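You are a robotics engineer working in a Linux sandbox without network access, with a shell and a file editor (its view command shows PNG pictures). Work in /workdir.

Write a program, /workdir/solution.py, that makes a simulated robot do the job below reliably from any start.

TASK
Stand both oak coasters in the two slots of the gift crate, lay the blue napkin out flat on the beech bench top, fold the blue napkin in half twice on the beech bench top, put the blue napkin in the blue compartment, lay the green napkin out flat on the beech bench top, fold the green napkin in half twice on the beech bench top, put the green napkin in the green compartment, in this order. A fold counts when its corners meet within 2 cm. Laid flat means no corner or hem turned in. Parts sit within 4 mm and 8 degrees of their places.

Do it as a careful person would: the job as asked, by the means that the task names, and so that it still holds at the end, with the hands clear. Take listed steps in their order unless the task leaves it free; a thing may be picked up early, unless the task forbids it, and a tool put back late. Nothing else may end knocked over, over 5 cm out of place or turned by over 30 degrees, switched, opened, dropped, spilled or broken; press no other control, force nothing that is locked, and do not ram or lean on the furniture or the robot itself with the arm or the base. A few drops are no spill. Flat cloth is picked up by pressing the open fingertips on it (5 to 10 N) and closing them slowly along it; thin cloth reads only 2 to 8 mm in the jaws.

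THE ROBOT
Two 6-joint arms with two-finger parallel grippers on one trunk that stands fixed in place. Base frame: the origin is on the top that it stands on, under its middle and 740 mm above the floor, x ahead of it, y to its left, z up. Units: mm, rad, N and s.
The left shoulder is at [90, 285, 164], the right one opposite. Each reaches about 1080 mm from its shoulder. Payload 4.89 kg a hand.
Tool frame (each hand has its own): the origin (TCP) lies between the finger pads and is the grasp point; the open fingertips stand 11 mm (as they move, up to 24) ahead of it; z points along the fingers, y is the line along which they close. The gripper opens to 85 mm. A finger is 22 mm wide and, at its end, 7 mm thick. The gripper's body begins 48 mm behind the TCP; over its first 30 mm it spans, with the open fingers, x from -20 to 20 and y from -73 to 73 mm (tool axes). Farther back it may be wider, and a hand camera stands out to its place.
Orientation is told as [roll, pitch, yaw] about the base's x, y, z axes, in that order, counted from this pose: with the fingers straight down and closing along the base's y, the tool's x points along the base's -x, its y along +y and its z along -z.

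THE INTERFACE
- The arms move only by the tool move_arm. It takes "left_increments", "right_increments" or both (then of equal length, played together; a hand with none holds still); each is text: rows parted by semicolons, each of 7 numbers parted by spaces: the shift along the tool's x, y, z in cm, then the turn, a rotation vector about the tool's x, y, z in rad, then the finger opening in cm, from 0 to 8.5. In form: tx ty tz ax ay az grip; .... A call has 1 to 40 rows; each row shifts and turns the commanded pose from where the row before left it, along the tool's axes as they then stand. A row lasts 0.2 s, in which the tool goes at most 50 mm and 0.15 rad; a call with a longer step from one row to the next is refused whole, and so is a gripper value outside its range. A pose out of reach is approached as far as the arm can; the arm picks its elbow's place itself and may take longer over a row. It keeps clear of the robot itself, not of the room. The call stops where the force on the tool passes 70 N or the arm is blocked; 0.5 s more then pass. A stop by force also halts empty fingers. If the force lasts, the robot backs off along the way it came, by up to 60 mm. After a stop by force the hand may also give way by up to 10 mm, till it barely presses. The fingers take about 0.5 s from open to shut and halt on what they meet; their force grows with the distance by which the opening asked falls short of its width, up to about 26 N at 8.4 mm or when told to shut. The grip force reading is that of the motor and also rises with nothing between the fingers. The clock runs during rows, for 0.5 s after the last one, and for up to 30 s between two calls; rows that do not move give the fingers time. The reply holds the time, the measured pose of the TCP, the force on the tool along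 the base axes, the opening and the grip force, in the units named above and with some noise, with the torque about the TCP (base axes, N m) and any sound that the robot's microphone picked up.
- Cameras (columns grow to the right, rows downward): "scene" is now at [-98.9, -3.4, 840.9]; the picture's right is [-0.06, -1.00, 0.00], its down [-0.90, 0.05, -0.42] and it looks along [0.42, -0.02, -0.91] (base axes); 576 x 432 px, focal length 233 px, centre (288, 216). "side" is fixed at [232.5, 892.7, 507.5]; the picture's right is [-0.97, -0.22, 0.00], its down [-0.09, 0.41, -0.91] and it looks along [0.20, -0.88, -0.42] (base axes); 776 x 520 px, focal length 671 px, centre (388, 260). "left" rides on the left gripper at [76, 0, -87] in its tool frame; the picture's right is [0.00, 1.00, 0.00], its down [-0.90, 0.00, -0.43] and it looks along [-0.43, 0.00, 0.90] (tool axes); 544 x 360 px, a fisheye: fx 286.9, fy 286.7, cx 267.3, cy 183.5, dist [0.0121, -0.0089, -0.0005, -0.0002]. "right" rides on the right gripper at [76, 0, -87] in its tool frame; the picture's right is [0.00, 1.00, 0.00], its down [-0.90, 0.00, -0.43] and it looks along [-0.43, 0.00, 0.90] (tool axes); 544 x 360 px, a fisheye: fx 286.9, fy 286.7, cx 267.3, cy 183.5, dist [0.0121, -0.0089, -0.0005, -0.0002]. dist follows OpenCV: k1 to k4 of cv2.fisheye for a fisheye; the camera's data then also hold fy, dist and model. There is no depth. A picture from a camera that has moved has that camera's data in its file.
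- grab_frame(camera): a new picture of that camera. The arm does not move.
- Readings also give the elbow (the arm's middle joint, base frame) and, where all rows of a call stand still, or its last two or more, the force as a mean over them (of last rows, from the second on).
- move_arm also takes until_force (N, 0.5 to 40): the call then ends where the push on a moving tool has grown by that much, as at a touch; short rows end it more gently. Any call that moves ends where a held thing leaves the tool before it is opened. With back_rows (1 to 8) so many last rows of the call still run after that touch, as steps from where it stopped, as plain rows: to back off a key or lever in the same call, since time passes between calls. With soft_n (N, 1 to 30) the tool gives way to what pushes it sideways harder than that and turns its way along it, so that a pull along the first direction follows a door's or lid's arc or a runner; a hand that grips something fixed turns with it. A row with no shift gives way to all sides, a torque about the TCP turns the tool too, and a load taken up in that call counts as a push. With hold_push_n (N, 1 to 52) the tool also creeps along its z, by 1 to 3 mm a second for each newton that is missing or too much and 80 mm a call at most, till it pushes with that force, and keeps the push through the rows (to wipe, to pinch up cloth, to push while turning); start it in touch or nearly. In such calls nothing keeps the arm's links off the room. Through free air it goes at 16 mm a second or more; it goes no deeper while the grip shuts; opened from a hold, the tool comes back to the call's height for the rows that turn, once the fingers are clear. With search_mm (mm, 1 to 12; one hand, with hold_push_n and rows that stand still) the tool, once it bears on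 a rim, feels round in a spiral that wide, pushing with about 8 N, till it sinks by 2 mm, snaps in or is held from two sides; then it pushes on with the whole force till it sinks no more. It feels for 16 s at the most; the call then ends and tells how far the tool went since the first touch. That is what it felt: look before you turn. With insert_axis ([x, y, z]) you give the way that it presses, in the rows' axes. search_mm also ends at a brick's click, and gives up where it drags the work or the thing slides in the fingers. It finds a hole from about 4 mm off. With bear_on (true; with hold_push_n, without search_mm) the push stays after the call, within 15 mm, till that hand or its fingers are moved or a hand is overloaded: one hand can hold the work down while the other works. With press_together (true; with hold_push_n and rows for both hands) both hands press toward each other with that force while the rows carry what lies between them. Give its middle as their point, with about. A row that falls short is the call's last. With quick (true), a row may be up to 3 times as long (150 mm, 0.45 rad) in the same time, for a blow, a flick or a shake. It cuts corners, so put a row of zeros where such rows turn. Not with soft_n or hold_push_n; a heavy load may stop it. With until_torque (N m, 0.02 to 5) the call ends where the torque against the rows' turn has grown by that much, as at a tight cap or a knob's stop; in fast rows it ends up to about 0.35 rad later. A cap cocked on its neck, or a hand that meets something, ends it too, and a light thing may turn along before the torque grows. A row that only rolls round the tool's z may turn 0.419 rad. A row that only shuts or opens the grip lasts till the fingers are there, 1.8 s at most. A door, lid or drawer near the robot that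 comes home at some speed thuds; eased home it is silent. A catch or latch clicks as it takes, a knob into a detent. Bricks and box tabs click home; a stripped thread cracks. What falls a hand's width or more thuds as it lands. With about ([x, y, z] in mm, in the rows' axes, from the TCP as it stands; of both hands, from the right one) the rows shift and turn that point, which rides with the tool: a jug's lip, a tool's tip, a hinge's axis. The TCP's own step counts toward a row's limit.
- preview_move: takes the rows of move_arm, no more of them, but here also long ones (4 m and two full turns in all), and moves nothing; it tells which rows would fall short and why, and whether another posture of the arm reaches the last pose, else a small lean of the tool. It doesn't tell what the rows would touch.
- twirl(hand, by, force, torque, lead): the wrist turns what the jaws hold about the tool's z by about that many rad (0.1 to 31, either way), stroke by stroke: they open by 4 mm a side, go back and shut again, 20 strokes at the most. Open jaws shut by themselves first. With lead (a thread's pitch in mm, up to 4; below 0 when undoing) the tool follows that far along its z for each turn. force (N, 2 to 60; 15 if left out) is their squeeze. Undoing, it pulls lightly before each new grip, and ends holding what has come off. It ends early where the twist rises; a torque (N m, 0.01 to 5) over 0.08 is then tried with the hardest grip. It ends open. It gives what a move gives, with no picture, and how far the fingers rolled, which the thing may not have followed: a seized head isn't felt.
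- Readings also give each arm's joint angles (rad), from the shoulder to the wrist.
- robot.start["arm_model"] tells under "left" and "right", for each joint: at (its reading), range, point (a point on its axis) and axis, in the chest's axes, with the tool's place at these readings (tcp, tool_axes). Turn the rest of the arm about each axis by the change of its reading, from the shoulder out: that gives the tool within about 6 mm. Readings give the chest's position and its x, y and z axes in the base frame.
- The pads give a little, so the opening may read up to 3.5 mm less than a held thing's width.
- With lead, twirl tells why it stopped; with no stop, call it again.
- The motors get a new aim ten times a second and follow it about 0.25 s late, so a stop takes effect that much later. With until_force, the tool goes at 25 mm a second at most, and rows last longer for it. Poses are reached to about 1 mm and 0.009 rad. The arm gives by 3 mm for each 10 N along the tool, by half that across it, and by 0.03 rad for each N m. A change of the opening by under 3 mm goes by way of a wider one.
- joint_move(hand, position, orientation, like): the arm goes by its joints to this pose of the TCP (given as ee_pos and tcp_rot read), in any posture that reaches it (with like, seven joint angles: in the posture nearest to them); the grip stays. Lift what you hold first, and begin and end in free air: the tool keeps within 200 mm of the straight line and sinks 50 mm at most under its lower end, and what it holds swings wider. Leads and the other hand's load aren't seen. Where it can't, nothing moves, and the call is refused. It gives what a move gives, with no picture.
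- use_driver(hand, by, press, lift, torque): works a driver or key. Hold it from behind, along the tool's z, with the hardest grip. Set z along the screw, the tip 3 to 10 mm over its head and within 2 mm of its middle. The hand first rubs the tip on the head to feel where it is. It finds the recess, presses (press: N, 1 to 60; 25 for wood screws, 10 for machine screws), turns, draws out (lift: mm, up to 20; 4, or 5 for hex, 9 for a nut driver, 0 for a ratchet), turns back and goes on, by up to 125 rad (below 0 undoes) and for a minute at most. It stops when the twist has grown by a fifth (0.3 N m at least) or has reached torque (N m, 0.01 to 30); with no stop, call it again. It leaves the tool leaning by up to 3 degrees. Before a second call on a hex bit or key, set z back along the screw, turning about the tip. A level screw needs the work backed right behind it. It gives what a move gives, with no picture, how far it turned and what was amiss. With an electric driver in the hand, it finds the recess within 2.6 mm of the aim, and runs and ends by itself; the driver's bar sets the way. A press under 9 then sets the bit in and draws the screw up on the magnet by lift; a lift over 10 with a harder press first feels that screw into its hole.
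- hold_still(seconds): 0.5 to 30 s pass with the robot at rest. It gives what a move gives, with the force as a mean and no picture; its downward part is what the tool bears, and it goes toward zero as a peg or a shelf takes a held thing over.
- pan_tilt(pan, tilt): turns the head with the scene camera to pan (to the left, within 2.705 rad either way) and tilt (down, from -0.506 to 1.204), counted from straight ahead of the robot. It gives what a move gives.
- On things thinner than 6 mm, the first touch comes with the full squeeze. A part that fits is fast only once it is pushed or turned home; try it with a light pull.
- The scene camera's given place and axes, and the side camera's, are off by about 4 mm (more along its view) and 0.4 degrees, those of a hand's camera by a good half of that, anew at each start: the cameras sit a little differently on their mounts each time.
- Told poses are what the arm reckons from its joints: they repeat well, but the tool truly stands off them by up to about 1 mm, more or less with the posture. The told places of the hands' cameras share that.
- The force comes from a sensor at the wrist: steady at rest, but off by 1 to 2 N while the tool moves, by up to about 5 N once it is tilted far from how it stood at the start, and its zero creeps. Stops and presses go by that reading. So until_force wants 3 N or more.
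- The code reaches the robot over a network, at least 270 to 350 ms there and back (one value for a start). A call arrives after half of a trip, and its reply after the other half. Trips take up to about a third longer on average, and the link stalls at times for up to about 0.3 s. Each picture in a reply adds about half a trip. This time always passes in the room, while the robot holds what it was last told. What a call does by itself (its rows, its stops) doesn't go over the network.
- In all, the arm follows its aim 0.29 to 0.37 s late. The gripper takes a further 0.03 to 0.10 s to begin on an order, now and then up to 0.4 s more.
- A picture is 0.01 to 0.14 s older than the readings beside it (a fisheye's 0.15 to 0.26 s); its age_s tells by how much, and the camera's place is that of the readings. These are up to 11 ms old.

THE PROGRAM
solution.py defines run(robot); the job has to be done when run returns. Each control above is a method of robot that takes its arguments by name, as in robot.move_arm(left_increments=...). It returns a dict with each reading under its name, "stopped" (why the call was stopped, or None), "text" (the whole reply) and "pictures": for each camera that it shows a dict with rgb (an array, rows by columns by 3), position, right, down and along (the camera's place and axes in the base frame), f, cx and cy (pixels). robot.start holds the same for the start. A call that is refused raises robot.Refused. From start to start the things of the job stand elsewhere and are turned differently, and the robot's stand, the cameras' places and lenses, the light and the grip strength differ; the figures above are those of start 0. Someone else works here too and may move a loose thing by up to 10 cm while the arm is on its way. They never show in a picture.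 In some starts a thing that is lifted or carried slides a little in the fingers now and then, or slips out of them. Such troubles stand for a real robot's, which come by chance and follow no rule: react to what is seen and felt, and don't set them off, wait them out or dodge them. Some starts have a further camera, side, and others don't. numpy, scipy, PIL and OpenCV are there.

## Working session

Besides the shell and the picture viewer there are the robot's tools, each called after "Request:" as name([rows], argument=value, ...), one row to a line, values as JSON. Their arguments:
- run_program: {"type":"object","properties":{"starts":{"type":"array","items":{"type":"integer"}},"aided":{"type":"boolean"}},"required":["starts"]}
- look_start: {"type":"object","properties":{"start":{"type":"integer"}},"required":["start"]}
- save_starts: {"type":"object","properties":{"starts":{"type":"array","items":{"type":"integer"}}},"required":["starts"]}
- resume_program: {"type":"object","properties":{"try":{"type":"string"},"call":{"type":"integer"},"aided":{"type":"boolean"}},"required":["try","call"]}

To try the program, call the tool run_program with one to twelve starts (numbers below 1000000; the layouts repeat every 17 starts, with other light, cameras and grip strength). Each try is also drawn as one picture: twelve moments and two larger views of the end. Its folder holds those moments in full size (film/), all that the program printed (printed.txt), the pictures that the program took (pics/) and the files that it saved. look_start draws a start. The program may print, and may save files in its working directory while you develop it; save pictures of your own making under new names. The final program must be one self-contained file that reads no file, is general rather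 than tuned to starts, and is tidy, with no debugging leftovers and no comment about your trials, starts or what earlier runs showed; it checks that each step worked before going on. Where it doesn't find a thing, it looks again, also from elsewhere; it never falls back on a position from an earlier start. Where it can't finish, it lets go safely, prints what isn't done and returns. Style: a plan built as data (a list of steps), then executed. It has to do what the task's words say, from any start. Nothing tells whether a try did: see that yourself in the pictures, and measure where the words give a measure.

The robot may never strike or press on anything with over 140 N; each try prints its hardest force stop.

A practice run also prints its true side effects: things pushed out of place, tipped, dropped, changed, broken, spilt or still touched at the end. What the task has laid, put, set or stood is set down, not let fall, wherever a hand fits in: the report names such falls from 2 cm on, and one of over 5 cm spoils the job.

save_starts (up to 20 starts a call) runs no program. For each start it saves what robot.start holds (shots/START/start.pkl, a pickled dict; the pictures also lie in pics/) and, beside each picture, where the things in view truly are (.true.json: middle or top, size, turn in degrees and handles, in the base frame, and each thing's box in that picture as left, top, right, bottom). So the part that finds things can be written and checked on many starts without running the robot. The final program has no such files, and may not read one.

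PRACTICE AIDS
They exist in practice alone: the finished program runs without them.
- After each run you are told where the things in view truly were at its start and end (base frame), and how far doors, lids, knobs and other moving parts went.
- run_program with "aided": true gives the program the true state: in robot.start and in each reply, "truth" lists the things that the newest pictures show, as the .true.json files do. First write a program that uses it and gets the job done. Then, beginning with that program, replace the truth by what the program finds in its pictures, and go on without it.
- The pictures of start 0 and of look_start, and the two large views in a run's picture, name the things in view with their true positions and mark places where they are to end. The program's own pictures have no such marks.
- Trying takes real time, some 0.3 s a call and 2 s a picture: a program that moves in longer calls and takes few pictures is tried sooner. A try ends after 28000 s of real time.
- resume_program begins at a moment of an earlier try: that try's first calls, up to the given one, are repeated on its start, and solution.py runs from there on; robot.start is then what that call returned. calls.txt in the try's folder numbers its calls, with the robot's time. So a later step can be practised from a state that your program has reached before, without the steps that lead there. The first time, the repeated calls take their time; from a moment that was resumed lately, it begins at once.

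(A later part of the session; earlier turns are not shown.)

```bash
cd /workdir && for s in 134 137 140 141 142 143; do echo "== $s"; grep -n -E "lowered|grasp|TROUBLE|LETGO|DONE stand|STOP" runs/056_start$s/log.txt | cut -c1-260 | head -24; done
```

```text
== 134
13:grasp t 29.6 L [426, 570, 96] o10.1 f[0, 0, 0] TRUE [([435.0,515.0,53.0],6.0,0),([429.0,571.0,53.0],7.0,0)]
15:lowered [0. 0.] t 44.9 L [475, 12, 108] o10.1 f[0, -1, 1] TRUE [([435.0,515.0,53.0],6.0,0),([477.0,12.0,52.0],0.0,2)]
16:lowered [3. 0.] t 50.0 L [476, 12, 108] o10.1 f[-3, 0, 1] TRUE [([435.0,515.0,53.0],6.0,0),([478.0,12.0,53.0],0.0,2)]
17:lowered [-3.  0.] t 55.1 L [473, 12, 108] o10.1 f[0, 0, 1] TRUE [([435.0,515.0,53.0],6.0,0),([476.0,12.0,52.0],0.0,1)]
18:lowered [0.  1.3] t 60.3 L [474, 13, 108] o10.1 f[0, 0, 1] TRUE [([435.0,515.0,53.0],6.0,0),([477.0,13.0,52.0],0.0,1)]
19:lowered [ 0.  -1.3] t 65.3 L [474, 11, 108] o10.1 f[0, 0, 0] TRUE [([435.0,515.0,53.0],6.0,0),([476.0,12.0,52.0],0.0,2)]
20:lowered [3.  1.3] t 70.5 L [477, 12, 109] o10.1 f[-3, -1, 1] TRUE [([435.0,515.0,53.0],6.0,0),([478.0,13.0,53.0],0.0,3)]
21:lowered [ 3.  -1.3] t 75.6 L [478, 11, 108] o10.1 f[-3, 0, 1] TRUE [([435.0,515.0,53.0],6.0,0),([480.0,11.0,52.0],0.0,2)]
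22:lowered [-3.   1.3] t 80.7 L [473, 13, 108] o10.1 f[0, -1, 0] TRUE [([435.0,515.0,53.0],6.0,0),([476.0,13.0,52.0],0.0,1)]
23:lowered [-3.  -1.3] t 86.0 L [473, 11, 108] o10.1 f[2, 0, 0] TRUE [([435.0,515.0,53.0],6.0,0),([475.0,11.0,52.0],0.0,1)]
24:lowered [6. 0.] t 91.1 L [478, 12, 109] o10.1 f[-3, 0, 1] TRUE [([435.0,515.0,53.0],6.0,0),([479.0,12.0,53.0],0.0,3)]
25:lowered [-6.  0.] t 96.1 L [471, 12, 107] o10.1 f[1, 0, 1] TRUE [([435.0,515.0,53.0],6.0,0),([474.0,12.0,51.0],0.0,0)]
26:lowered [0.  2.6] t 101.3 L [474, 14, 108] o10.1 f[0, -1, 0] TRUE [([435.0,515.0,53.0],6.0,0),([476.0,13.0,53.0],0.0,3)]
27:lowered [ 0.  -2.6] t 106.4 L [476, 11, 108] o10.1 f[0, 0, 1] TRUE [([435.0,515.0,53.0],6.0,0),([477.0,11.0,52.0],0.0,2)]
28:lowered [6.  1.3] t 111.5 L [480, 13, 109] o10.1 f[-3, 0, 2] TRUE [([435.0,515.0,53.0],6.0,0),([481.0,12.0,53.0],0.0,3)]
29:lowered [ 6.  -1.3] t 116.7 L [481, 11, 108] o10.1 f[-3, 0, 0] TRUE [([435.0,515.0,53.0],6.0,0),([482.0,11.0,52.0],0.0,2)]
31:lowered [0. 0.] t 129.4 L [480, 12, 108] o10.1 f[0, -1, 0] TRUE [([435.0,515.0,53.0],6.0,0),([482.0,12.0,52.0],0.0,2)]
32:lowered [3. 0.] t 134.5 L [482, 11, 109] o10.1 f[-3, 0, 1] TRUE [([435.0,515.0,53.0],6.0,0),([483.0,11.0,53.0],1.0,3)]
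33:lowered [-3.  0.] t 139.6 L [477, 12, 108] o10.1 f[0, -1, 0] TRUE [([435.0,515.0,53.0],6.0,0),([480.0,12.0,52.0],0.0,2)]
34:lowered [0.  1.3] t 144.7 L [480, 13, 108] o10.1 f[-1, -1, 0] TRUE [([435.0,515.0,53.0],6.0,0),([481.0,13.0,52.0],0.0,2)]
35:lowered [ 0.  -1.3] t 149.7 L [479, 11, 108] o10.1 f[0, 0, 0] TRUE [([435.0,515.0,53.0],6.0,0),([481.0,11.0,52.0],0.0,2)]
36:lowered [3.  1.3] t 154.8 L [482, 13, 109] o10.1 f[0, 0, 0] TRUE [([435.0,515.0,53.0],6.0,0),([483.0,12.0,53.0],0.0,2)]
37:lowered [ 3.  -1.3] t 159.9 L [482, 10, 109] o10.1 f[-4, 0, 1] TRUE [([435.0,515.0,53.0],6.0,0),([483.0,11.0,53.0],0.0,3)]
38:lowered [-3.   1.3] t 165.0 L [478, 12, 108] o10.1 f[0, 0, 0] TRUE [([435.0,515.0,53.0],6.0,0),([480.0,12.0,52.0],0.0,2)]
== 137
13:grasp t 29.8 L [543, 476, 96] o10.1 f[0, 0, 1] TRUE [([513.0,430.0,53.0],-33.0,0),([543.0,476.0,53.0],-33.0,0)]
15:lowered [0. 0.] t 44.3 L [476, -38, 124] o10.1 f[0, 1, 1] TRUE [([513.0,430.0,53.0],-33.0,0),([476.0,-38.0,81.0],0.0,0)]
16:lowered [3. 0.] t 48.4 L [478, -39, 120] o10.1 f[-1, 0, 1] TRUE [([513.0,430.0,53.0],-33.0,0),([479.0,-38.0,78.0],0.0,1)]
17:lowered [-3.  0.] t 53.8 L [474, -38, 94] o10.1 f[0, 0, 0] TRUE [([513.0,430.0,53.0],-33.0,0),([474.0,-38.0,51.0],0.0,0)]
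20:DONE stand a coaster in the right slot t 60.1 call 31
26:grasp t 75.7 L [513, 429, 96] o10.1 f[-1, 0, 1] TRUE [([513.0,430.0,53.0],-33.0,0),([474.0,-38.0,51.0],0.0,0)]
27:TROUBLE stand a coaster in the left slot the left hand lost its hold
36:TROUBLE stand a coaster in the left slot no upright coaster is to be seen outside the crate
47:TROUBLE stand a coaster in the left slot no upright coaster is to be seen outside the crate
56:TROUBLE stand a coaster in the left slot no upright coaster is to be seen outside the crate
67:TROUBLE stand a coaster in the left slot no upright coaster is to be seen outside the crate
== 140
13:grasp t 30.1 L [478, 480, 96] o9.9 f[0, -1, 0] TRUE [([464.0,425.0,53.0],-15.0,0),([479.0,479.0,53.0],-15.0,1)]
15:lowered [0. 0.] t 44.6 L [477, -35, 124] o9.9 f[1, 0, 1] TRUE [([464.0,425.0,53.0],-15.0,0),([477.0,-35.0,81.0],0.0,0)]
16:lowered [3. 0.] t 48.6 L [480, -35, 124] o9.9 f[1, 0, 1] TRUE [([464.0,425.0,53.0],-15.0,0),([480.0,-35.0,81.0],1.0,0)]
17:lowered [-3.  0.] t 52.6 L [474, -36, 124] o9.9 f[0, 0, 0] TRUE [([464.0,425.0,53.0],-15.0,0),([474.0,-36.0,81.0],1.0,0)]
18:lowered [0.  1.3] t 56.6 L [476, -34, 124] o9.9 f[1, 0, 1] TRUE [([464.0,425.0,53.0],-15.0,0),([477.0,-35.0,81.0],1.0,0)]
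19:lowered [ 0.  -1.3] t 60.6 L [477, -36, 124] o9.9 f[1, 0, 0] TRUE [([464.0,425.0,53.0],-15.0,0),([477.0,-36.0,81.0],1.0,0)]
20:lowered [3.  1.3] t 64.6 L [479, -34, 124] o9.9 f[1, 0, 0] TRUE [([464.0,425.0,53.0],-15.0,0),([480.0,-34.0,81.0],1.0,0)]
21:lowered [ 3.  -1.3] t 68.4 L [480, -36, 125] o9.9 f[0, 0, 0] TRUE [([464.0,425.0,53.0],-15.0,0),([480.0,-36.0,81.0],0.0,1)]
22:lowered [-3.   1.3] t 72.5 L [474, -34, 124] o9.9 f[1, 0, 0] TRUE [([464.0,425.0,53.0],-15.0,0),([474.0,-34.0,81.0],1.0,0)]
23:lowered [-3.  -1.3] t 76.3 L [474, -37, 124] o9.9 f[0, 0, 0] TRUE [([464.0,425.0,53.0],-15.0,0),([474.0,-37.0,81.0],1.0,0)]
24:lowered [6. 0.] t 80.3 L [482, -34, 124] o9.9 f[0, 0, 1] TRUE [([464.0,425.0,53.0],-15.0,0),([483.0,-35.0,81.0],1.0,0)]
25:lowered [-6.  0.] t 84.3 L [471, -35, 124] o9.9 f[0, 1, 1] TRUE [([464.0,425.0,53.0],-15.0,0),([471.0,-35.0,81.0],0.0,1)]
26:lowered [0.  2.6] t 88.2 L [478, -33, 124] o9.9 f[1, 0, 1] TRUE [([464.0,425.0,53.0],-15.0,0),([478.0,-33.0,81.0],1.0,0)]
27:lowered [ 0.  -2.6] t 92.2 L [476, -38, 124] o9.9 f[0, 0, 0] TRUE [([464.0,425.0,53.0],-15.0,0),([476.0,-38.0,80.0],1.0,0)]
28:lowered [6.  1.3] t 96.2 L [484, -34, 124] o9.9 f[1, 0, 1] TRUE [([464.0,425.0,53.0],-15.0,0),([483.0,-34.0,81.0],1.0,0)]
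29:lowered [ 6.  -1.3] t 100.1 L [483, -36, 124] o9.9 f[0, 0, 0] TRUE [([464.0,425.0,53.0],-15.0,0),([483.0,-36.0,81.0],1.0,0)]
31:lowered [0. 0.] t 112.0 L [477, -36, 124] o9.9 f[1, 0, 1] TRUE [([464.0,425.0,53.0],-15.0,0),([477.0,-36.0,81.0],0.0,0)]
32:lowered [3. 0.] t 115.9 L [480, -35, 125] o9.9 f[1, 1, 0] TRUE [([464.0,425.0,53.0],-15.0,0),([480.0,-35.0,81.0],1.0,1)]
33:lowered [-3.  0.] t 119.8 L [475, -36, 124] o9.9 f[1, -1, 0] TRUE [([464.0,425.0,53.0],-15.0,0),([475.0,-36.0,81.0],1.0,0)]
34:lowered [0.  1.3] t 123.7 L [477, -35, 124] o9.9 f[1, 0, 0] TRUE [([464.0,425.0,53.0],-15.0,0),([477.0,-35.0,81.0],1.0,0)]
35:lowered [ 0.  -1.3] t 127.6 L [476, -37, 125] o9.9 f[0, 0, 1] TRUE [([464.0,425.0,53.0],-15.0,0),([476.0,-36.0,81.0],1.0,1)]
36:lowered [3.  1.3] t 131.5 L [480, -34, 124] o9.9 f[1, 0, 1] TRUE [([464.0,425.0,53.0],-15.0,0),([480.0,-34.0,81.0],1.0,0)]
37:lowered [ 3.  -1.3] t 135.5 L [480, -37, 124] o9.9 f[0, 0, 1] TRUE [([464.0,425.0,53.0],-15.0,0),([480.0,-37.0,81.0],1.0,0)]
38:lowered [-3.   1.3] t 139.4 L [475, -34, 125] o9.9 f[1, 0, 0] TRUE [([464.0,425.0,53.0],-15.0,0),([475.0,-34.0,81.0],0.0,1)]
== 141
13:grasp t 28.8 L [480, 520, 95] o10.1 f[0, -1, 1] TRUE [([466.0,464.0,53.0],-16.0,0),([481.0,519.0,53.0],-15.0,1)]
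15:lowered [0. 0.] t 43.1 L [476, 14, 123] o10.1 f[0, 0, 1] TRUE [([466.0,464.0,53.0],-15.0,0),([478.0,14.0,81.0],0.0,0)]
16:lowered [3. 0.] t 46.9 L [480, 14, 123] o10.1 f[0, 0, 0] TRUE [([466.0,464.0,53.0],-15.0,0),([481.0,14.0,81.0],0.0,0)]
17:lowered [-3.  0.] t 50.8 L [473, 14, 123] o10.1 f[0, 0, 1] TRUE [([466.0,464.0,53.0],-15.0,0),([475.0,14.0,81.0],0.0,0)]
18:lowered [0.  1.3] t 54.7 L [476, 15, 123] o10.1 f[0, 0, 1] TRUE [([466.0,464.0,53.0],-15.0,0),([478.0,15.0,81.0],0.0,0)]
19:lowered [ 0.  -1.3] t 58.5 L [477, 13, 123] o10.1 f[0, 0, 1] TRUE [([466.0,464.0,53.0],-15.0,0),([479.0,13.0,81.0],0.0,0)]
20:lowered [3.  1.3] t 62.4 L [480, 15, 123] o10.1 f[-1, 0, 1] TRUE [([466.0,464.0,53.0],-15.0,0),([482.0,15.0,81.0],0.0,0)]
21:lowered [ 3.  -1.3] t 66.3 L [479, 13, 123] o10.1 f[0, 0, 0] TRUE [([466.0,464.0,53.0],-15.0,0),([480.0,13.0,81.0],0.0,0)]
22:lowered [-3.   1.3] t 70.2 L [473, 15, 123] o10.1 f[0, 0, 1] TRUE [([466.0,464.0,53.0],-15.0,0),([475.0,15.0,81.0],0.0,0)]
23:lowered [-3.  -1.3] t 75.7 L [474, 12, 93] o10.1 f[0, 0, 1] TRUE [([466.0,464.0,53.0],-15.0,0),([476.0,13.0,51.0],0.0,0)]
26:DONE stand a coaster in the right slot t 82.1 call 49
32:grasp t 98.2 L [464, 467, 96] o10.1 f[-1, 0, 0] TRUE [([466.0,465.0,53.0],-15.0,1),([476.0,13.0,51.0],0.0,0)]
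34:lowered [0. 0.] t 112.5 L [477, 38, 120] o10.1 f[0, 0, 1] TRUE [([479.0,38.0,77.0],0.0,0),([476.0,13.0,51.0],0.0,0)]
35:lowered [3. 0.] t 116.4 L [479, 39, 124] o10.1 f[0, 0, 0] TRUE [([482.0,39.0,81.0],0.0,0),([476.0,13.0,51.0],0.0,0)]
36:lowered [-3.  0.] t 120.3 L [474, 38, 124] o10.1 f[0, 0, 0] TRUE [([476.0,39.0,81.0],0.0,0),([476.0,13.0,51.0],0.0,0)]
37:lowered [0.  1.3] t 124.2 L [476, 40, 124] o10.1 f[-1, 0, 1] TRUE [([478.0,40.0,81.0],0.0,0),([476.0,13.0,51.0],0.0,0)]
38:lowered [ 0.  -1.3] t 127.9 L [476, 37, 124] o10.1 f[0, 0, 1] TRUE [([478.0,38.0,81.0],0.0,1),([476.0,13.0,51.0],0.0,0)]
39:lowered [3.  1.3] t 131.7 L [480, 40, 124] o10.1 f[0, -1, 1] TRUE [([482.0,40.0,81.0],0.0,0),([476.0,13.0,51.0],0.0,0)]
40:lowered [ 3.  -1.3] t 135.5 L [478, 38, 122] o10.1 f[-1, 0, 0] TRUE [([481.0,38.0,79.0],0.0,0),([476.0,13.0,51.0],0.0,0)]
41:lowered [-3.   1.3] t 139.3 L [474, 39, 124] o10.1 f[0, 0, 0] TRUE [([476.0,39.0,81.0],0.0,0),([476.0,13.0,51.0],0.0,0)]
42:lowered [-3.  -1.3] t 143.1 L [473, 37, 123] o10.1 f[0, 0, 0] TRUE [([475.0,37.0,81.0],0.0,0),([476.0,13.0,51.0],0.0,0)]
43:lowered [6. 0.] t 146.9 L [482, 39, 124] o10.1 f[0, 0, 1] TRUE [([484.0,39.0,81.0],0.0,0),([476.0,13.0,51.0],0.0,0)]
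44:lowered [-6.  0.] t 150.9 L [470, 39, 124] o10.1 f[0, 0, 1] TRUE [([472.0,39.0,81.0],0.0,0),([476.0,13.0,51.0],0.0,0)]
45:lowered [0.  2.6] t 154.7 L [477, 41, 124] o10.1 f[0, 0, 0] TRUE [([479.0,41.0,81.0],0.0,0),([476.0,13.0,51.0],0.0,0)]
== 142
13:grasp t 28.8 L [488, 458, 96] o9.9 f[0, 0, 0] TRUE [([492.0,460.0,53.0],24.0,0),([469.0,512.0,53.0],24.0,0)]
15:lowered [0. 0.] t 42.9 L [475, -38, 120] o9.9 f[-1, 0, 0] TRUE [([479.0,-38.0,78.0],0.0,0),([469.0,512.0,53.0],24.0,0)]
16:lowered [3. 0.] t 46.8 L [478, -38, 123] o9.9 f[0, 0, 0] TRUE [([482.0,-38.0,81.0],0.0,0),([469.0,512.0,53.0],24.0,0)]
17:lowered [-3.  0.] t 51.0 L [472, -38, 118] o9.9 f[-1, 1, 0] TRUE [([477.0,-38.0,76.0],0.0,1),([469.0,512.0,53.0],24.0,0)]
18:lowered [0.  1.3] t 55.1 L [475, -37, 123] o9.9 f[0, 0, 0] TRUE [([480.0,-37.0,81.0],0.0,0),([469.0,512.0,53.0],24.0,0)]
19:lowered [ 0.  -1.3] t 58.9 L [475, -39, 123] o9.9 f[0, 0, 1] TRUE [([480.0,-39.0,81.0],0.0,0),([469.0,512.0,53.0],24.0,0)]
20:lowered [3.  1.3] t 62.9 L [477, -37, 123] o9.9 f[0, 0, 1] TRUE [([483.0,-37.0,81.0],0.0,0),([469.0,512.0,53.0],24.0,0)]
21:lowered [ 3.  -1.3] t 66.7 L [477, -39, 123] o9.9 f[0, 0, 0] TRUE [([482.0,-39.0,81.0],0.0,0),([469.0,512.0,53.0],24.0,0)]
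22:lowered [-3.   1.3] t 70.9 L [472, -38, 118] o9.9 f[-1, 0, -1] TRUE [([477.0,-38.0,75.0],0.0,0),([469.0,512.0,53.0],24.0,0)]
23:lowered [-3.  -1.3] t 74.9 L [471, -39, 123] o9.9 f[-1, 0, 0] TRUE [([476.0,-39.0,81.0],0.0,0),([469.0,512.0,53.0],24.0,0)]
24:lowered [6. 0.] t 78.8 L [481, -37, 122] o9.9 f[0, 0, 0] TRUE [([486.0,-38.0,81.0],0.0,0),([469.0,512.0,53.0],24.0,0)]
25:lowered [-6.  0.] t 82.7 L [469, -39, 123] o9.9 f[0, 1, 1] TRUE [([474.0,-39.0,81.0],0.0,0),([469.0,512.0,53.0],24.0,0)]
26:lowered [0.  2.6] t 86.7 L [475, -36, 123] o9.9 f[1, 0, 1] TRUE [([480.0,-36.0,81.0],0.0,0),([469.0,512.0,53.0],24.0,0)]
27:lowered [ 0.  -2.6] t 90.6 L [475, -39, 123] o9.9 f[0, 0, 0] TRUE [([479.0,-40.0,81.0],0.0,0),([469.0,512.0,53.0],24.0,0)]
28:lowered [6.  1.3] t 94.5 L [481, -38, 122] o9.9 f[-1, 0, 1] TRUE [([485.0,-38.0,81.0],0.0,0),([469.0,512.0,53.0],24.0,0)]
29:lowered [ 6.  -1.3] t 98.3 L [482, -39, 123] o9.9 f[0, 0, 1] TRUE [([486.0,-39.0,81.0],0.0,0),([469.0,512.0,53.0],24.0,0)]
31:lowered [0. 0.] t 109.8 L [474, -38, 123] o9.9 f[0, 0, 1] TRUE [([479.0,-38.0,81.0],0.0,0),([469.0,512.0,53.0],24.0,0)]
32:lowered [3. 0.] t 113.6 L [478, -38, 123] o9.9 f[0, 0, 1] TRUE [([482.0,-38.0,81.0],0.0,0),([469.0,512.0,53.0],24.0,0)]
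33:lowered [-3.  0.] t 117.5 L [472, -39, 123] o9.9 f[-1, 0, 0] TRUE [([477.0,-39.0,81.0],0.0,0),([469.0,512.0,53.0],24.0,0)]
34:lowered [0.  1.3] t 121.6 L [474, -37, 119] o9.9 f[-1, 0, 0] TRUE [([479.0,-37.0,77.0],0.0,1),([469.0,512.0,53.0],24.0,0)]
35:lowered [ 0.  -1.3] t 125.6 L [476, -39, 123] o9.9 f[0, 0, 1] TRUE [([480.0,-39.0,81.0],0.0,0),([469.0,512.0,53.0],24.0,0)]
36:lowered [3.  1.3] t 129.6 L [478, -37, 121] o9.9 f[0, 0, 0] TRUE [([483.0,-37.0,80.0],0.0,1),([469.0,512.0,53.0],24.0,0)]
37:lowered [ 3.  -1.3] t 133.5 L [477, -39, 122] o9.9 f[0, 0, 1] TRUE [([482.0,-39.0,81.0],0.0,0),([469.0,512.0,53.0],24.0,0)]
38:lowered [-3.   1.3] t 139.1 L [472, -38, 92] o9.9 f[0, 0, 0] TRUE [([477.0,-37.0,51.0],0.0,0),([469.0,512.0,53.0],24.0,0)]
== 143
13:grasp t 30.0 L [605, 401, 96] o10.0 f[-1, 0, 1] TRUE [([607.0,344.0,53.0],-2.0,0),([609.0,401.0,53.0],-2.0,0)]
15:lowered [0. 0.] t 44.1 L [476, -36, 124] o10.0 f[-1, 0, 1] TRUE [([607.0,344.0,53.0],-2.0,0),([480.0,-36.0,81.0],0.0,0)]
16:lowered [3. 0.] t 48.1 L [479, -36, 124] o10.0 f[0, 1, 0] TRUE [([607.0,344.0,53.0],-2.0,0),([483.0,-36.0,81.0],0.0,0)]
17:lowered [-3.  0.] t 52.1 L [473, -37, 124] o10.0 f[0, 1, 1] TRUE [([607.0,344.0,53.0],-2.0,0),([477.0,-37.0,81.0],0.0,0)]
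18:lowered [0.  1.3] t 56.1 L [476, -35, 124] o10.0 f[0, 0, 1] TRUE [([607.0,344.0,53.0],-2.0,0),([480.0,-35.0,81.0],0.0,0)]
19:lowered [ 0.  -1.3] t 60.1 L [477, -37, 124] o10.0 f[-1, 1, 1] TRUE [([607.0,344.0,53.0],-2.0,0),([480.0,-37.0,81.0],0.0,0)]
20:lowered [3.  1.3] t 64.1 L [480, -36, 124] o10.0 f[0, 1, 1] TRUE [([607.0,344.0,53.0],-2.0,0),([484.0,-36.0,81.0],0.0,0)]
21:lowered [ 3.  -1.3] t 68.1 L [478, -37, 124] o10.0 f[-1, 0, 1] TRUE [([607.0,344.0,53.0],-2.0,0),([482.0,-37.0,81.0],0.0,0)]
22:lowered [-3.   1.3] t 72.1 L [474, -35, 124] o10.0 f[0, 0, 1] TRUE [([607.0,344.0,53.0],-2.0,0),([478.0,-35.0,81.0],0.0,0)]
23:lowered [-3.  -1.3] t 76.1 L [473, -37, 124] o10.0 f[-1, 0, 1] TRUE [([607.0,344.0,53.0],-2.0,0),([477.0,-37.0,81.0],0.0,0)]
24:lowered [6. 0.] t 80.0 L [482, -36, 124] o10.0 f[0, 0, 1] TRUE [([607.0,344.0,53.0],-2.0,0),([486.0,-36.0,81.0],0.0,0)]
25:lowered [-6.  0.] t 84.0 L [470, -36, 124] o10.0 f[0, 0, 1] TRUE [([607.0,344.0,53.0],-2.0,0),([474.0,-36.0,81.0],0.0,0)]
26:lowered [0.  2.6] t 88.0 L [476, -34, 124] o10.0 f[0, 0, 1] TRUE [([607.0,344.0,53.0],-2.0,0),([480.0,-34.0,81.0],0.0,0)]
27:lowered [ 0.  -2.6] t 92.1 L [476, -38, 124] o10.0 f[0, 0, 1] TRUE [([607.0,344.0,53.0],-2.0,0),([480.0,-38.0,81.0],0.0,0)]
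28:lowered [6.  1.3] t 96.3 L [482, -35, 124] o10.0 f[0, 0, 1] TRUE [([607.0,344.0,53.0],-2.0,0),([486.0,-35.0,81.0],0.0,0)]
29:lowered [ 6.  -1.3] t 100.3 L [483, -38, 124] o10.0 f[0, 0, 1] TRUE [([607.0,344.0,53.0],-2.0,0),([486.0,-38.0,81.0],0.0,0)]
31:lowered [0. 0.] t 112.2 L [476, -37, 124] o10.0 f[0, 0, 1] TRUE [([607.0,344.0,53.0],-2.0,0),([479.0,-37.0,81.0],0.0,0)]
32:lowered [3. 0.] t 116.3 L [479, -37, 124] o10.0 f[0, 0, 1] TRUE [([607.0,344.0,53.0],-2.0,0),([482.0,-37.0,81.0],0.0,0)]
33:lowered [-3.  0.] t 122.1 L [473, -37, 94] o10.0 f[0, 0, 1] TRUE [([607.0,344.0,53.0],-2.0,0),([477.0,-37.0,51.0],0.0,0)]
36:DONE stand a coaster in the right slot t 129.0 call 79
42:grasp t 146.2 L [607, 344, 97] o10.0 f[-1, 0, 1] TRUE [([607.0,344.0,53.0],-2.0,0),([477.0,-37.0,51.0],0.0,0)]
44:lowered [0. 0.] t 161.7 L [475, -12, 95] o10.0 f[0, 1, 1] TRUE [([476.0,-12.0,51.0],0.0,0),([477.0,-37.0,51.0],0.0,0)]
47:DONE stand a coaster in the left slot t 168.4 call 99
134:STOP stopped in row 12 (left hand): the arm was blocked (hand on the other arm); the commanded pose is now the measured one
```

```bash
cd /workdir && cat src/dev.py src/devrun.py && cat tools/build.py && cat src/geo.py
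```

```text
# ---- development helpers (not part of the final program)
import os, time, json, inspect, traceback
from PIL import Image
np.set_printoptions(precision=1, suppress=True, linewidth=250)
NS, CALLS, COLOUR, VAR = [0], [0], ["blue napkin"], {}
def log(*a):
    with open("log.txt", "a") as f: print(*a, file=f)
def things(reply, name): return [t for t in reply.get("truth") or [] if t["name"] == name]
def truth(arms, name):
    return [(np.array(t["own_corners"]).astype(int).tolist(), t["lies_open"], t["top_z"]) if "own_corners" in t else (t["centre"], t.get("yaw"), t.get("tilt")) for t in things(LAST[0] or arms.reply, name)]
LAST = [None]
def say(arms, tag, name, hands=("left", "right")):
    r = arms.reply
    s = " ".join("%s %s o%.1f f%s" % (h[0].upper(), np.round(r[h + "_ee_pos"]).astype(int).tolist(), r[h + "_opening"], np.round(r[h + "_wrist_force"]).astype(int).tolist()) for h in hands)
    log(tag, "t", r["t"], s, "TRUE", str(truth(arms, name)).replace(" ", ""))
def snap(arms, cam):
    q = arms.robot.grab_frame(camera=cam)
    NS[0] += 1
    os.makedirs("snaps", exist_ok=True)
    base = "snaps/%03d_%s_%s" % (NS[0], inspect.stack()[2].function.replace("_", ""), cam)
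    p = q["pictures"][cam]
    Image.fromarray(p["rgb"]).save(base + ".png")
    d = {k: (v.tolist() if hasattr(v, "tolist") else v) for k, v in p.items() if k != "rgb"}
    d["truth"] = q.get("truth"); d["t"] = arms.reply["t"]; d["call"] = CALLS[0]; d["colour"] = COLOUR[0]
    json.dump(d, open(base + ".json", "w"))
    return View(p)
def start_no(): return int(os.getcwd().split("start")[-1].split("_")[0])
class Counting:
    def __init__(self, robot): self._r = robot
    def __getattr__(self, k):
        f = getattr(self._r, k)
        if k not in ("move_arm", "grab_frame", "pan_tilt", "hold_still"): return f
        def g(**kw):
            CALLS[0] += 1
            LAST[0] = f(**kw)
            return LAST[0]
        return g
def shot(arms, tag, cams=("left", "right")):
    for cam in cams:
        q = arms.robot.grab_frame(camera=cam); NS[0] += 1
        base = "snaps/%03d_%s_%s" % (NS[0], tag.replace(" ", ""), cam); p = q["pictures"][cam]
        os.makedirs("snaps", exist_ok=True); Image.fromarray(p["rgb"]).save(base + ".png")
        d = {k: (v.tolist() if hasattr(v, "tolist") else v) for k, v in p.items() if k != "rgb"}
        d["truth"] = q.get("truth"); d["t"] = arms.reply["t"]; d["call"] = CALLS[0]; d["colour"] = COLOUR[0]
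        json.dump(d, open(base + ".json", "w"))
ORDER = [[0, 1, 2, 3]]
def tell(arms, tag, cams=()):
    if VAR.get("shots"): shot(arms, tag, cams)
    t = things(LAST[0] or {}, COLOUR[0])
    c = np.array(t[0]["own_corners"], float)[ORDER[0]] if t else np.zeros((4, 3))
    log("T", tag, str(c.round().astype(int).tolist()).replace(" ", ""), "gap %.0f" % max(length(p - q) for p in c for q in c), "open %.1f %.1f" % (arms.opening("left"), arms.opening("right")))
def order_corners(nap):
    t = things(LAST[0] or {}, COLOUR[0])
    if not t: return
    c = np.array(t[0]["own_corners"], float); m = c.mean(0); s = {"left": 1, "right": -1}[nap.open_hand()]
    ORDER[0] = sorted(range(4), key=lambda i: (c[i, 0] > m[0], s * c[i, 1] > s * m[1]))
    log("open hand", nap.open_hand(), COLOUR[0])
def dev_start(arms, bench, plan): return 0
plain_run = run
def run(robot):
    VAR.update(limit=930)
    try: plain_run(Counting(robot))
    except Exception: log("CRASH", traceback.format_exc()[-900:]); print("crash")
import sys,re
# build.py [final] [devrun file]: concatenates src into solution.py
final='final' in sys.argv
extra=[a for a in sys.argv[1:] if a.endswith('.py')]
def source(p): return open('/workdir/exp/common.py').read()+open(extra[0]).read() if p=='devrun' and extra else open('/workdir/src/%s.py'%p).read()
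parts=['geo']+([] if final else ['dev'])+['motion','sight','bench','coasters','napkin','plan']
out=[]
for p in parts+([] if final else ['devrun']):
    lines=[]
    for l in source(p).rstrip('\n').split('\n'):
        if l.endswith('#src') or l.endswith('#dev' if final else '#final'): continue
        lines.append(re.sub(r'\s+#final$','',l))
    out.append('\n'.join(lines))
open('/workdir/solution.py','w').write('\n\n\n'.join(out)+'\n')
compile(open('/workdir/solution.py').read(),'solution.py','exec')
print('built',sum(o.count('\n')+3 for o in out),'lines')
"""Packs the gift crate: two coasters into its slots, two napkins laid out, folded twice and put away.

Lengths are in mm and angles in rad, in the robot's base frame.
"""
import re
from collections import namedtuple
from functools import partial

import cv2
import numpy as np
from scipy import ndimage
from scipy.spatial.transform import Rotation

SIDE = 250.0  # of a napkin
CRATE = np.array([90.0, 198.0])  # half its length and width
COMPARTMENT = 84.0  # half its side
COMPARTMENT_Y = {"green": 108.0, "blue": -108.0}
SLOT_Y = 12.25
RIM_TOP, FLOOR_TOP = 36.0, 6.0
COASTER_TOP = 98.0  # as it stands in its holder
WORK_SPOT = np.array([230.0, 0.0])  # the stretch of bench before the crate that both hands reach
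UP = np.array([0.0, 0.0, 1.0])


class Trouble(Exception):
    """A step did not go as planned."""


# ---------------------------------------------------------------- geometry

def length(v):
    return float(np.linalg.norm(v))


def unit(v):
    return v / max(length(v), 1e-9)


def heading(angle):
    return np.array([np.cos(angle), np.sin(angle)])


def bearing(v):
    return float(np.arctan2(v[1], v[0]))


def left_of(v):
    return np.array([-v[1], v[0]])


def cross(a, b):
    return a[..., 0] * b[..., 1] - a[..., 1] * b[..., 0]


def nearest_angle(angle, middle, period=2 * np.pi):
    return (angle - middle + period / 2) % period - period / 2 + middle


def spin(angle):
    return Rotation.from_euler("z", angle).as_matrix()


def degrees_within(most, step):
    return np.radians(np.arange(-most, most + step / 2, step))


def grid(*marks):
    return np.stack(np.meshgrid(*marks, indexing="ij"), -1)


def meeting(a, u, b, v):
    """Where the line through a along u meets that through b along v."""
    return a + u * cross(b - a, v) / (cross(u, v) or 1e-9)


def fit_line(points):
    """A point on the best line, its direction from the first point to the last, and the scatter about it."""
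    middle = points.mean(0)
    _, spread, axes = np.linalg.svd(points - middle, full_matrices=False)
    return middle, axes[0] * np.sign(axes[0] @ (points[-1] - points[0]) + 1e-9), spread[-1] / np.sqrt(len(points))


def sides(corners):
    return list(zip(corners, np.roll(corners, -1, 0)))


def side_lengths(corners):
    return np.array([length(b - a) for a, b in sides(corners)])


def facing(corners, way):
    """The corners in an order that begins with the two of the side that faces that way."""
    return np.roll(corners, -int(np.argmax([(a + b) @ way for a, b in sides(corners)])), 0)


class Place:
    """A middle and a turn on the bench; score tells how well a picture bore it out."""

    def __init__(self, middle, yaw, score=0.0):
        self.middle, self.yaw, self.score = np.array(middle, float), float(yaw), score
        self.axes = np.array([heading(yaw), left_of(heading(yaw))])

    def at(self, points):
        return self.middle + np.asarray(points, float) @ self.axes

    def local(self, points):
        return (np.asarray(points, float) - self.middle) @ self.axes.T

    def clearance(self, points, half):
        """How far the nearest of the points stays outside a box that is centred here."""
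        return (np.abs(self.local(points)) - half).max(-1).min()


class View:
    """A picture with its camera's place and lens."""

    def __init__(self, picture):
        self.rgb = np.ascontiguousarray(picture["rgb"])
        self.pos = np.array(picture["position"], float)
        u, _, vt = np.linalg.svd(np.array([picture["right"], picture["down"], picture["along"]], float))
        self.axes = u @ vt
        self.f = np.array([picture["f"], picture.get("fy", picture["f"])], float)
        self.c = np.array([picture["cx"], picture["cy"]], float)
        self.dist = np.array(picture["dist"], float) if picture.get("model") == "fisheye" else None

    def bend(self, theta):
        t2, k = theta * theta, self.dist
        return theta * (1 + t2 * (k[0] + t2 * (k[1] + t2 * (k[2] + t2 * k[3]))))

    def project(self, points):
        q = (np.asarray(points, float) - self.pos) @ self.axes.T
        if self.dist is None:
            xy = q[..., :2] / np.maximum(q[..., 2:], 1e-3)
        else:
            r = np.maximum(np.linalg.norm(q[..., :2], axis=-1, keepdims=True), 1e-9)
            xy = q[..., :2] / r * self.bend(np.minimum(np.arctan2(r, q[..., 2:]), 1.5))
        return xy * self.f + self.c

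    def rays(self, pixels):
        xy = (np.asarray(pixels, float) - self.c) / self.f
        if self.dist is None:
            d = np.concatenate([xy, np.ones_like(xy[..., :1])], -1)
        else:
            r = np.maximum(np.linalg.norm(xy, axis=-1, keepdims=True), 1e-9)
            theta = r.copy()
            for _ in range(6):
                theta += r - self.bend(theta)
            d = np.concatenate([xy / r * np.sin(theta), np.cos(theta)], -1)
        d = d @ self.axes
        return d / np.linalg.norm(d, axis=-1, keepdims=True)

    def on_level(self, pixels, z):
        """The points of the level z that these pixels show."""
        d = self.rays(pixels)
        return (self.pos + d * ((z - self.pos[2]) / np.minimum(d[..., 2:], -1e-3)))[..., :2]

    def pixels(self, points, z):
        return self.project(np.concatenate([points, np.full_like(points[..., :1], z)], -1))

    def sample(self, image, points, z):
        """An image's values at a grid of points on the level z; zero where the camera does not see them."""
        return cv2.remap(image, self.pixels(points, z).astype(np.float32), None, cv2.INTER_LINEAR)

    def blank(self, image, place, half, levels, zoom=1):
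        """Clears the part of an image, enlarged by zoom, that shows a box."""
        points = place.at(grid(*[np.linspace(-h, h, 9) for h in half]).reshape(-1, 2))
        pixels = np.concatenate([self.pixels(points, z) for z in levels])
        cv2.fillConvexPoly(image, cv2.convexHull(np.round(pixels * zoom).astype(np.int32)), 0)
```

```bash
cd /workdir && for s in 132 133 136 139 141 142; do echo "== $s"; grep -E "^T (quartered|regripped|hanging|landed|stowed)|^unpinched" runs/056_start$s/log.txt | grep -A4 -E "^T regripped" | cut -c1-200; grep -B4 "^T regripped" runs/056_start$s/log.txt | grep -E "pinched" | cut -c1-200; done; for r in runs/055_start*; do echo "== $r"; grep -E "^T (regripped|hanging|landed|stowed)" $r/log.txt | cut -c1-200; done
```

```text
== 132
T regripped [[354,69,12],[357,76,8],[352,73,1],[354,72,1]] gap 12 open 84.5 7.2
T hanging [[632,-186,70],[632,-184,63],[612,-189,59],[614,-181,65]] gap 23 open 84.5 5.6
T landed [[539,-187,19],[544,-182,15],[546,-182,7],[544,-181,7]] gap 15 open 84.5 6.1
unpinched t 617.6 R [432, -234, 31] o37.1 f[1, -1, 2] TRUE [([[540,-183,15],[541,-182,7],[542,-183,7],[535,-188,20]],0.23,29.0)]
T stowed [[535,-188,19],[540,-182,15],[542,-183,7],[541,-182,7]] gap 15 open 84.5 37.1
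pinched t 593.8 R [270, 11, 25] o7.2 f[-3, 0, 8] TRUE [([[357,76,8],[354,72,1],[352,73,1],[354,69,12]],0.21,27.0)]
== 133
T regripped [[354,-77,5],[354,-81,3],[354,-79,1],[353,-78,2]] gap 4 open 85.2 7.2
T hanging [[631,-187,74],[631,-188,68],[611,-183,60],[622,-182,66]] gap 25 open 85.2 6.0
T landed [[542,-187,11],[541,-192,10],[543,-192,7],[540,-191,8]] gap 6 open 85.2 6.0
unpinched t 431.0 R [433, -134, 31] o37.6 f[2, 0, 3] TRUE [([[538,-192,11],[539,-187,11],[540,-192,7],[537,-191,8]],0.24,26.0)]
T stowed [[539,-187,11],[538,-192,11],[540,-192,7],[537,-191,8]] gap 6 open 85.2 37.2
pinched t 408.6 R [270, -17, 25] o7.2 f[-1, 1, 7] TRUE [([[354,-81,3],[354,-77,5],[354,-79,1],[353,-78,2]],0.21,29.0)]
== 136
T regripped [[337,-72,17],[340,-77,12],[339,-84,1],[342,-86,3]] gap 20 open 84.5 10.8
T hanging [[627,-197,80],[620,-191,62],[598,-192,45],[608,-191,41]] gap 46 open 84.5 10.1
T landed [[528,-196,26],[548,-191,21],[559,-196,20],[559,-195,28]] gap 32 open 84.5 10.1
unpinched t 666.3 R [431, -136, 31] o37.2 f[2, 0, 4] TRUE [([[558,-195,23],[544,-191,20],[525,-196,25],[558,-195,16]],0.25,28.0)]
T stowed [[525,-196,25],[544,-191,20],[558,-195,16],[558,-195,22]] gap 34 open 84.5 36.7
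pinched t 643.6 R [267, -5, 26] o10.8 f[-1, 0, 9] TRUE [([[342,-86,3],[340,-77,12],[337,-72,17],[339,-84,1]],0.22,25.0)]
== 139
T regripped [[368,-72,12],[367,-73,9],[365,-75,1],[370,-80,1]] gap 14 open 84.4 10.4
T hanging [[630,-288,65],[627,-288,64],[608,-283,48],[617,-290,48]] gap 28 open 84.4 10.4
T landed [[543,-291,18],[543,-289,17],[556,-292,7],[555,-296,8]] gap 17 open 84.4 10.4
unpinched t 439.2 R [429, -235, 30] o37.7 f[2, -1, 3] TRUE [([[539,-290,17],[539,-291,18],[553,-292,7],[552,-297,9]],0.26,20.0)]
T stowed [[539,-291,18],[539,-290,17],[553,-292,7],[552,-297,8]] gap 18 open 84.4 37.1
--
T regripped [[341,-66,5],[356,-81,12],[361,-87,1],[362,-88,2]] gap 31 open 10.4 85.3
T hanging [[626,-60,88],[634,-72,71],[611,-63,47],[620,-77,53]] gap 44 open 9.9 85.3
T landed [[523,-61,12],[536,-74,21],[555,-76,7],[555,-77,9]] gap 36 open 9.9 85.3
unpinched t 848.6 L [429, -15, 31] o37.1 f[2, -1, 5] TRUE [([[551,-75,7],[519,-61,12],[532,-74,21],[551,-77,9]],0.25,23.0)]
T stowed [[519,-61,12],[532,-74,21],[551,-75,7],[551,-77,9]] gap 36 open 37.1 85.3
pinched t 416.4 R [272, -13, 25] o10.4 f[-6, -1, 8] TRUE [([[367,-73,9],[368,-72,12],[365,-75,1],[370,-80,1]],0.23,22.0)]
pinched t 826.8 L [274, -10, 26] o10.4 f[-4, -2, 7] TRUE [([[361,-87,1],[341,-66,5],[356,-81,12],[362,-88,2]],0.22,24.0)]
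== 141
T regripped [[355,-74,9],[358,-74,1],[351,-71,1],[356,-77,1]] gap 9 open 84.7 10.4
T hanging [[624,-126,61],[620,-117,45],[600,-125,37],[620,-129,35]] gap 34 open 84.7 9.1
T landed [[542,-137,21],[553,-128,25],[559,-139,23],[559,-139,27]] gap 18 open 84.7 6.5
unpinched t 474.6 R [431, -83, 31] o37.6 f[1, 1, 3] TRUE [([[554,-127,22],[540,-137,17],[558,-139,18],[559,-139,23]],0.24,35.0)]
T stowed [[540,-137,17],[554,-127,21],[558,-140,18],[559,-139,22]] gap 20 open 84.7 37.2
--
T regripped [[362,-57,10],[367,-58,2],[365,-68,1],[370,-63,1]] gap 15 open 8.4 84.4
T hanging [[635,92,71],[621,87,64],[611,88,58],[616,83,61]] gap 28 open 6.8 84.4
T landed [[539,88,16],[544,85,9],[546,80,7],[545,80,8]] gap 14 open 6.8 84.4
unpinched t 745.8 L [431, 135, 31] o37.6 f[1, 0, 3] TRUE [([[543,79,7],[536,87,16],[541,84,9],[542,79,8]],0.24,28.0)]
T stowed [[536,87,16],[541,84,9],[543,79,7],[542,79,8]] gap 14 open 37.2 84.4
pinched t 452.8 R [268, -13, 26] o10.4 f[-2, 2, 7] TRUE [([[358,-74,1],[355,-74,9],[351,-71,1],[356,-77,1]],0.22,24.0)]
pinched t 723.3 L [270, -14, 25] o8.4 f[-4, -3, 8] TRUE [([[365,-68,1],[362,-57,10],[367,-58,2],[370,-63,1]],0.21,25.0)]
== 142
T regripped [[351,-67,10],[359,-66,10],[359,-73,1],[361,-71,1]] gap 14 open 84.4 9.9
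T hanging [[609,-170,63],[649,-116,1],[602,-192,28],[559,-58,14]] gap 141 open 84.4 9.6
T landed [[543,-174,20],[575,-150,1],[558,-208,32],[559,-52,21]] gap 156 open 84.4 9.6
unpinched t 583.3 R [429, -136, 30] o37.7 f[0, 0, 3] TRUE [([[572,-155,1],[543,-172,13],[559,-205,28],[556,-56,23]],0.31,52.0)]
T stowed [[543,-172,13],[572,-155,1],[559,-205,28],[556,-56,23]] gap 149 open 84.4 37.1
pinched t 561.3 R [266, -11, 25] o9.9 f[-2, 2, 7] TRUE [([[359,-66,10],[351,-67,10],[359,-73,1],[361,-71,1]],0.22,23.0)]
== runs/055_start120
== runs/055_start121
T regripped [[365,-64,4],[368,-94,2],[346,-90,1],[344,-92,1]] gap 35 open 84.4 2.4
T hanging [[446,-35,133],[440,-54,121],[415,-35,122],[433,-38,128]] gap 33 open 84.4 2.4
T regripped [[359,-34,4],[362,-59,1],[351,-42,1],[351,-44,1]] gap 25 open 84.4 5.6
T hanging [[446,-39,153],[441,-62,149],[432,-36,140],[432,-42,147]] gap 29 open 84.4 4.8
T regripped [[356,-42,5],[359,-68,1],[357,-50,1],[355,-52,1]] gap 26 open 84.4 3.6
T hanging [[629,-182,154],[622,-208,154],[611,-182,141],[616,-186,146]] gap 31 open 84.4 3.6
T stowed [[520,-183,11],[518,-211,9],[525,-188,7],[524,-190,7]] gap 28 open 84.4 85.2
== runs/055_start122
T regripped [[359,-77,12],[376,-78,1],[374,-69,1],[365,-78,1]] gap 20 open 84.0 3.6
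T hanging [[450,-39,139],[447,-36,120],[430,-34,105],[441,-38,122]] gap 40 open 84.0 3.1
T regripped [[354,-48,12],[369,-46,2],[379,-41,1],[369,-40,2]] gap 28 open 84.0 6.5
T hanging [[454,-46,169],[449,-43,148],[434,-33,125],[444,-31,143]] gap 50 open 84.0 6.0
T regripped [[336,-47,11],[350,-45,2],[366,-41,1],[351,-40,2]] gap 32 open 84.0 6.5
T hanging [[639,-292,173],[635,-289,152],[621,-282,128],[629,-279,146]] gap 49 open 84.0 6.0
T stowed [[506,-292,19],[522,-290,8],[536,-287,7],[522,-285,8]] gap 33 open 84.0 85.3
T regripped [[359,-74,14],[342,-74,10],[366,-72,1],[367,-71,13]] gap 26 open 2.9 84.5
T hanging [[439,-29,118],[449,-32,117],[417,-17,101],[443,-22,105]] gap 39 open 2.9 84.5
T regripped [[352,-34,7],[350,-31,18],[366,-24,1],[364,-27,12]] gap 24 open 9.1 84.5
T hanging [[449,-46,168],[460,-44,162],[432,-39,143],[449,-33,148]] gap 34 open 8.8 84.5
T regripped [[340,-46,7],[341,-44,18],[356,-40,1],[353,-41,12]] gap 23 open 7.5 84.5
T hanging [[454,-49,173],[467,-49,167],[445,-48,150],[458,-40,154]] gap 28 open 7.5 84.5
== runs/055_start123
== runs/055_start124
T regripped [[367,-56,6],[368,-60,6],[368,-72,1],[371,-67,1]] gap 17 open 84.0 10.8
T hanging [[444,-35,147],[444,-39,144],[428,-39,125],[442,-37,131]] gap 27 open 84.0 10.1
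T regripped [[359,-34,6],[360,-40,5],[375,-40,1],[372,-40,3]] gap 18 open 84.0 8.7
T hanging [[441,-33,164],[442,-32,153],[428,-34,134],[438,-34,139]] gap 33 open 84.0 4.8
T regripped [[326,-34,19],[325,-38,20],[342,-44,1],[339,-42,8]] gap 26 open 84.0 8.7
T hanging [[632,-99,181],[628,-115,177],[610,-127,141],[617,-117,160]] gap 54 open 84.0 8.4
T stowed [[507,-103,9],[500,-131,9],[540,-135,7],[523,-126,9]] gap 46 open 84.0 85.1
T regripped [[348,-84,18],[353,-84,11],[349,-77,1],[350,-81,3]] gap 18 open 8.7 84.4
T hanging [[466,-37,152],[460,-41,144],[433,-36,135],[447,-41,141]] gap 37 open 6.8 84.4
== runs/055_start125
T regripped [[368,-71,6],[373,-67,5],[369,-46,1],[359,-63,1]] gap 26 open 85.2 3.6
T hanging [[454,-50,154],[446,-47,142],[423,-29,136],[440,-41,150]] gap 42 open 85.2 3.6
T regripped [[349,-52,6],[358,-48,7],[355,-32,1],[345,-43,1]] gap 21 open 85.2 6.8
T hanging [[449,-56,151],[443,-53,138],[429,-38,132],[434,-50,148]] gap 33 open 85.2 6.0
T regripped [[334,-59,8],[346,-57,8],[350,-41,1],[333,-56,1]] gap 25 open 85.2 2.8
T hanging [[628,-209,160],[622,-209,150],[610,-192,137],[616,-203,152]] gap 34 open 85.2 2.8
T stowed [[501,-207,15],[508,-209,14],[518,-192,7],[503,-203,7]] gap 24 open 85.2 85.2
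T regripped [[341,78,10],[353,76,7],[363,72,1],[362,70,9]] gap 25 open 9.6 84.0
T hanging [[453,45,158],[454,-32,59],[426,38,87],[405,-62,31]] gap 173 open 9.2 84.0
T regripped [[340,48,12],[429,-74,40],[384,63,8],[395,-63,32]] gap 154 open 5.6 84.0
T hanging [[465,24,172],[452,-97,98],[442,49,120],[410,-100,103]] gap 153 open 2.0 84.0
T regripped [[312,33,6],[384,-99,1],[360,50,6],[377,-57,1]] gap 151 open 4.0 84.0
T hanging [[455,20,210],[433,-84,89],[439,31,131],[395,-57,74]] gap 167 open 3.6 84.0
== runs/055_start126
T regripped [[379,-55,10],[381,-63,9],[378,-66,1],[380,-64,1]] gap 14 open 84.0 8.4
T hanging [[438,-46,127],[459,66,30],[431,-31,103],[375,24,31]] gap 150 open 84.0 8.0
T regripped [[337,-60,6],[422,96,37],[353,-44,10],[376,42,13]] gap 180 open 84.0 7.7
T hanging [[459,-37,161],[442,79,81],[457,-20,151],[405,25,79]] gap 142 open 84.0 5.9
T regripped [[331,-47,10],[403,109,41],[348,-34,6],[374,59,48]] gap 175 open 84.0 8.8
T hanging [[626,-187,224],[610,-131,3],[635,-180,87],[489,-46,37]] gap 271 open 84.0 1.8
T stowed [[435,-185,21],[588,-146,1],[540,-177,7],[506,-32,37]] gap 169 open 84.0 85.0
== runs/055_start127
T regripped [[353,-70,16],[363,-82,1],[353,-69,1],[350,-72,2]] gap 22 open 84.0 8.4
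T hanging [[458,-40,143],[445,-45,118],[426,-37,127],[436,-35,129]] gap 36 open 84.0 8.0
T regripped [[350,-38,18],[373,-42,3],[360,-42,1],[359,-42,2]] gap 28 open 84.0 7.6
T hanging [[462,-39,175],[455,-44,148],[422,-25,128],[443,-37,153]] gap 63 open 84.0 7.6
T regripped [[336,-43,17],[357,-49,3],[365,-41,1],[344,-49,1]] gap 33 open 84.0 8.4
T hanging [[640,-284,174],[634,-285,147],[614,-274,127],[622,-283,152]] gap 55 open 84.0 6.3
T stowed [[501,-288,21],[523,-291,8],[533,-282,7],[510,-291,7]] gap 35 open 84.0 85.3
T regripped [[348,51,32],[366,82,1],[370,79,1],[372,78,1]] gap 48 open 3.1 84.4
T hanging [[465,5,133],[447,15,104],[432,16,98],[436,8,96]] gap 49 open 2.1 84.4
T regripped [[340,4,30],[368,23,2],[369,24,1],[375,15,2]] gap 46 open 9.7 84.4
T hanging [[469,26,173],[449,42,147],[434,33,136],[442,34,139]] gap 51 open 9.7 84.4
T regripped [[336,31,23],[355,45,1],[360,43,1],[360,40,2]] gap 35 open 8.0 84.4
T hanging [[466,32,176],[447,46,149],[434,32,137],[441,37,141]] gap 50 open 7.6 84.4
== runs/055_start128
T regripped [[356,-67,20],[374,-69,5],[349,-77,1],[340,-76,2]] gap 35 open 84.0 8.4
T hanging [[346,-70,20],[370,-69,6],[344,-77,1],[335,-75,2]] gap 36 open 84.0 6.4
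T regripped [[336,-67,22],[371,-63,6],[347,-75,1],[337,-74,2]] gap 39 open 84.0 8.8
T hanging [[447,-18,119],[468,44,31],[435,-35,102],[374,28,30]] gap 124 open 84.0 8.4
T regripped [[363,-16,16],[430,14,20],[367,-31,1],[346,57,0]] gap 96 open 84.0 5.2
T hanging [[623,-180,156],[630,-165,74],[614,-180,135],[555,-102,65]] gap 138 open 84.0 4.4
T stowed [[523,-186,10],[583,-214,14],[537,-193,7],[570,-85,1]] gap 130 open 84.0 85.2
== runs/055_start129
== runs/055_start130
T regripped [[363,-72,7],[370,-77,3],[366,-76,1],[362,-77,1]] gap 9 open 84.6 9.0
T hanging [[450,-42,148],[450,-43,136],[425,-34,124],[435,-37,132]] gap 36 open 84.6 9.0
T regripped [[357,-45,7],[368,-45,5],[371,-45,1],[367,-45,2]] gap 15 open 84.6 10.1
T hanging [[450,-43,146],[449,-40,130],[424,-35,121],[433,-36,127]] gap 37 open 84.6 10.1
T regripped [[346,-46,6],[361,-43,5],[359,-50,1],[356,-49,2]] gap 15 open 84.6 5.9
T hanging [[628,-136,133],[625,-132,119],[617,-132,108],[616,-128,118]] gap 28 open 84.6 2.7
T stowed [[522,-145,12],[538,-144,12],[546,-146,7],[537,-143,8]] gap 25 open 84.6 85.0
T regripped [[375,72,15],[378,77,13],[373,75,2],[375,69,9]] gap 13 open 10.5 84.6
T hanging [[462,39,148],[457,38,132],[428,38,124],[450,32,134]] gap 42 open 10.5 84.6
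T regripped [[362,41,15],[371,41,17],[373,42,1],[367,41,12]] gap 18 open 9.4 84.6
T hanging [[460,37,146],[455,39,131],[433,36,124],[450,32,132]] gap 35 open 9.4 84.6
T regripped [[335,48,13],[346,52,12],[347,53,1],[343,49,10]] gap 18 open 5.5 84.6
T hanging [[456,22,160],[452,24,145],[429,31,127],[445,10,146]] gap 44 open 5.5 84.6
== runs/055_start131
T regripped [[359,-82,6],[363,-82,5],[353,-83,1],[352,-84,1]] gap 12 open 85.3 8.8
T hanging [[429,-32,117],[477,27,30],[416,-30,102],[360,33,30]] gap 129 open 85.3 8.3
T regripped [[352,-44,2],[419,-42,23],[359,-47,1],[353,48,1]] gap 114 open 85.3 7.3
T hanging [[425,-21,149],[444,-3,67],[425,-20,126],[383,39,63]] gap 113 open 85.3 5.7
T regripped [[338,-38,2],[393,-50,43],[362,-39,1],[399,52,34]] gap 113 open 85.3 5.2
T hanging [[611,-273,155],[634,-267,74],[613,-268,128],[583,-193,65]] gap 124 open 85.3 2.9
T stowed [[519,-276,7],[582,-302,20],[545,-268,7],[572,-188,2]] gap 116 open 85.3 85.3
```

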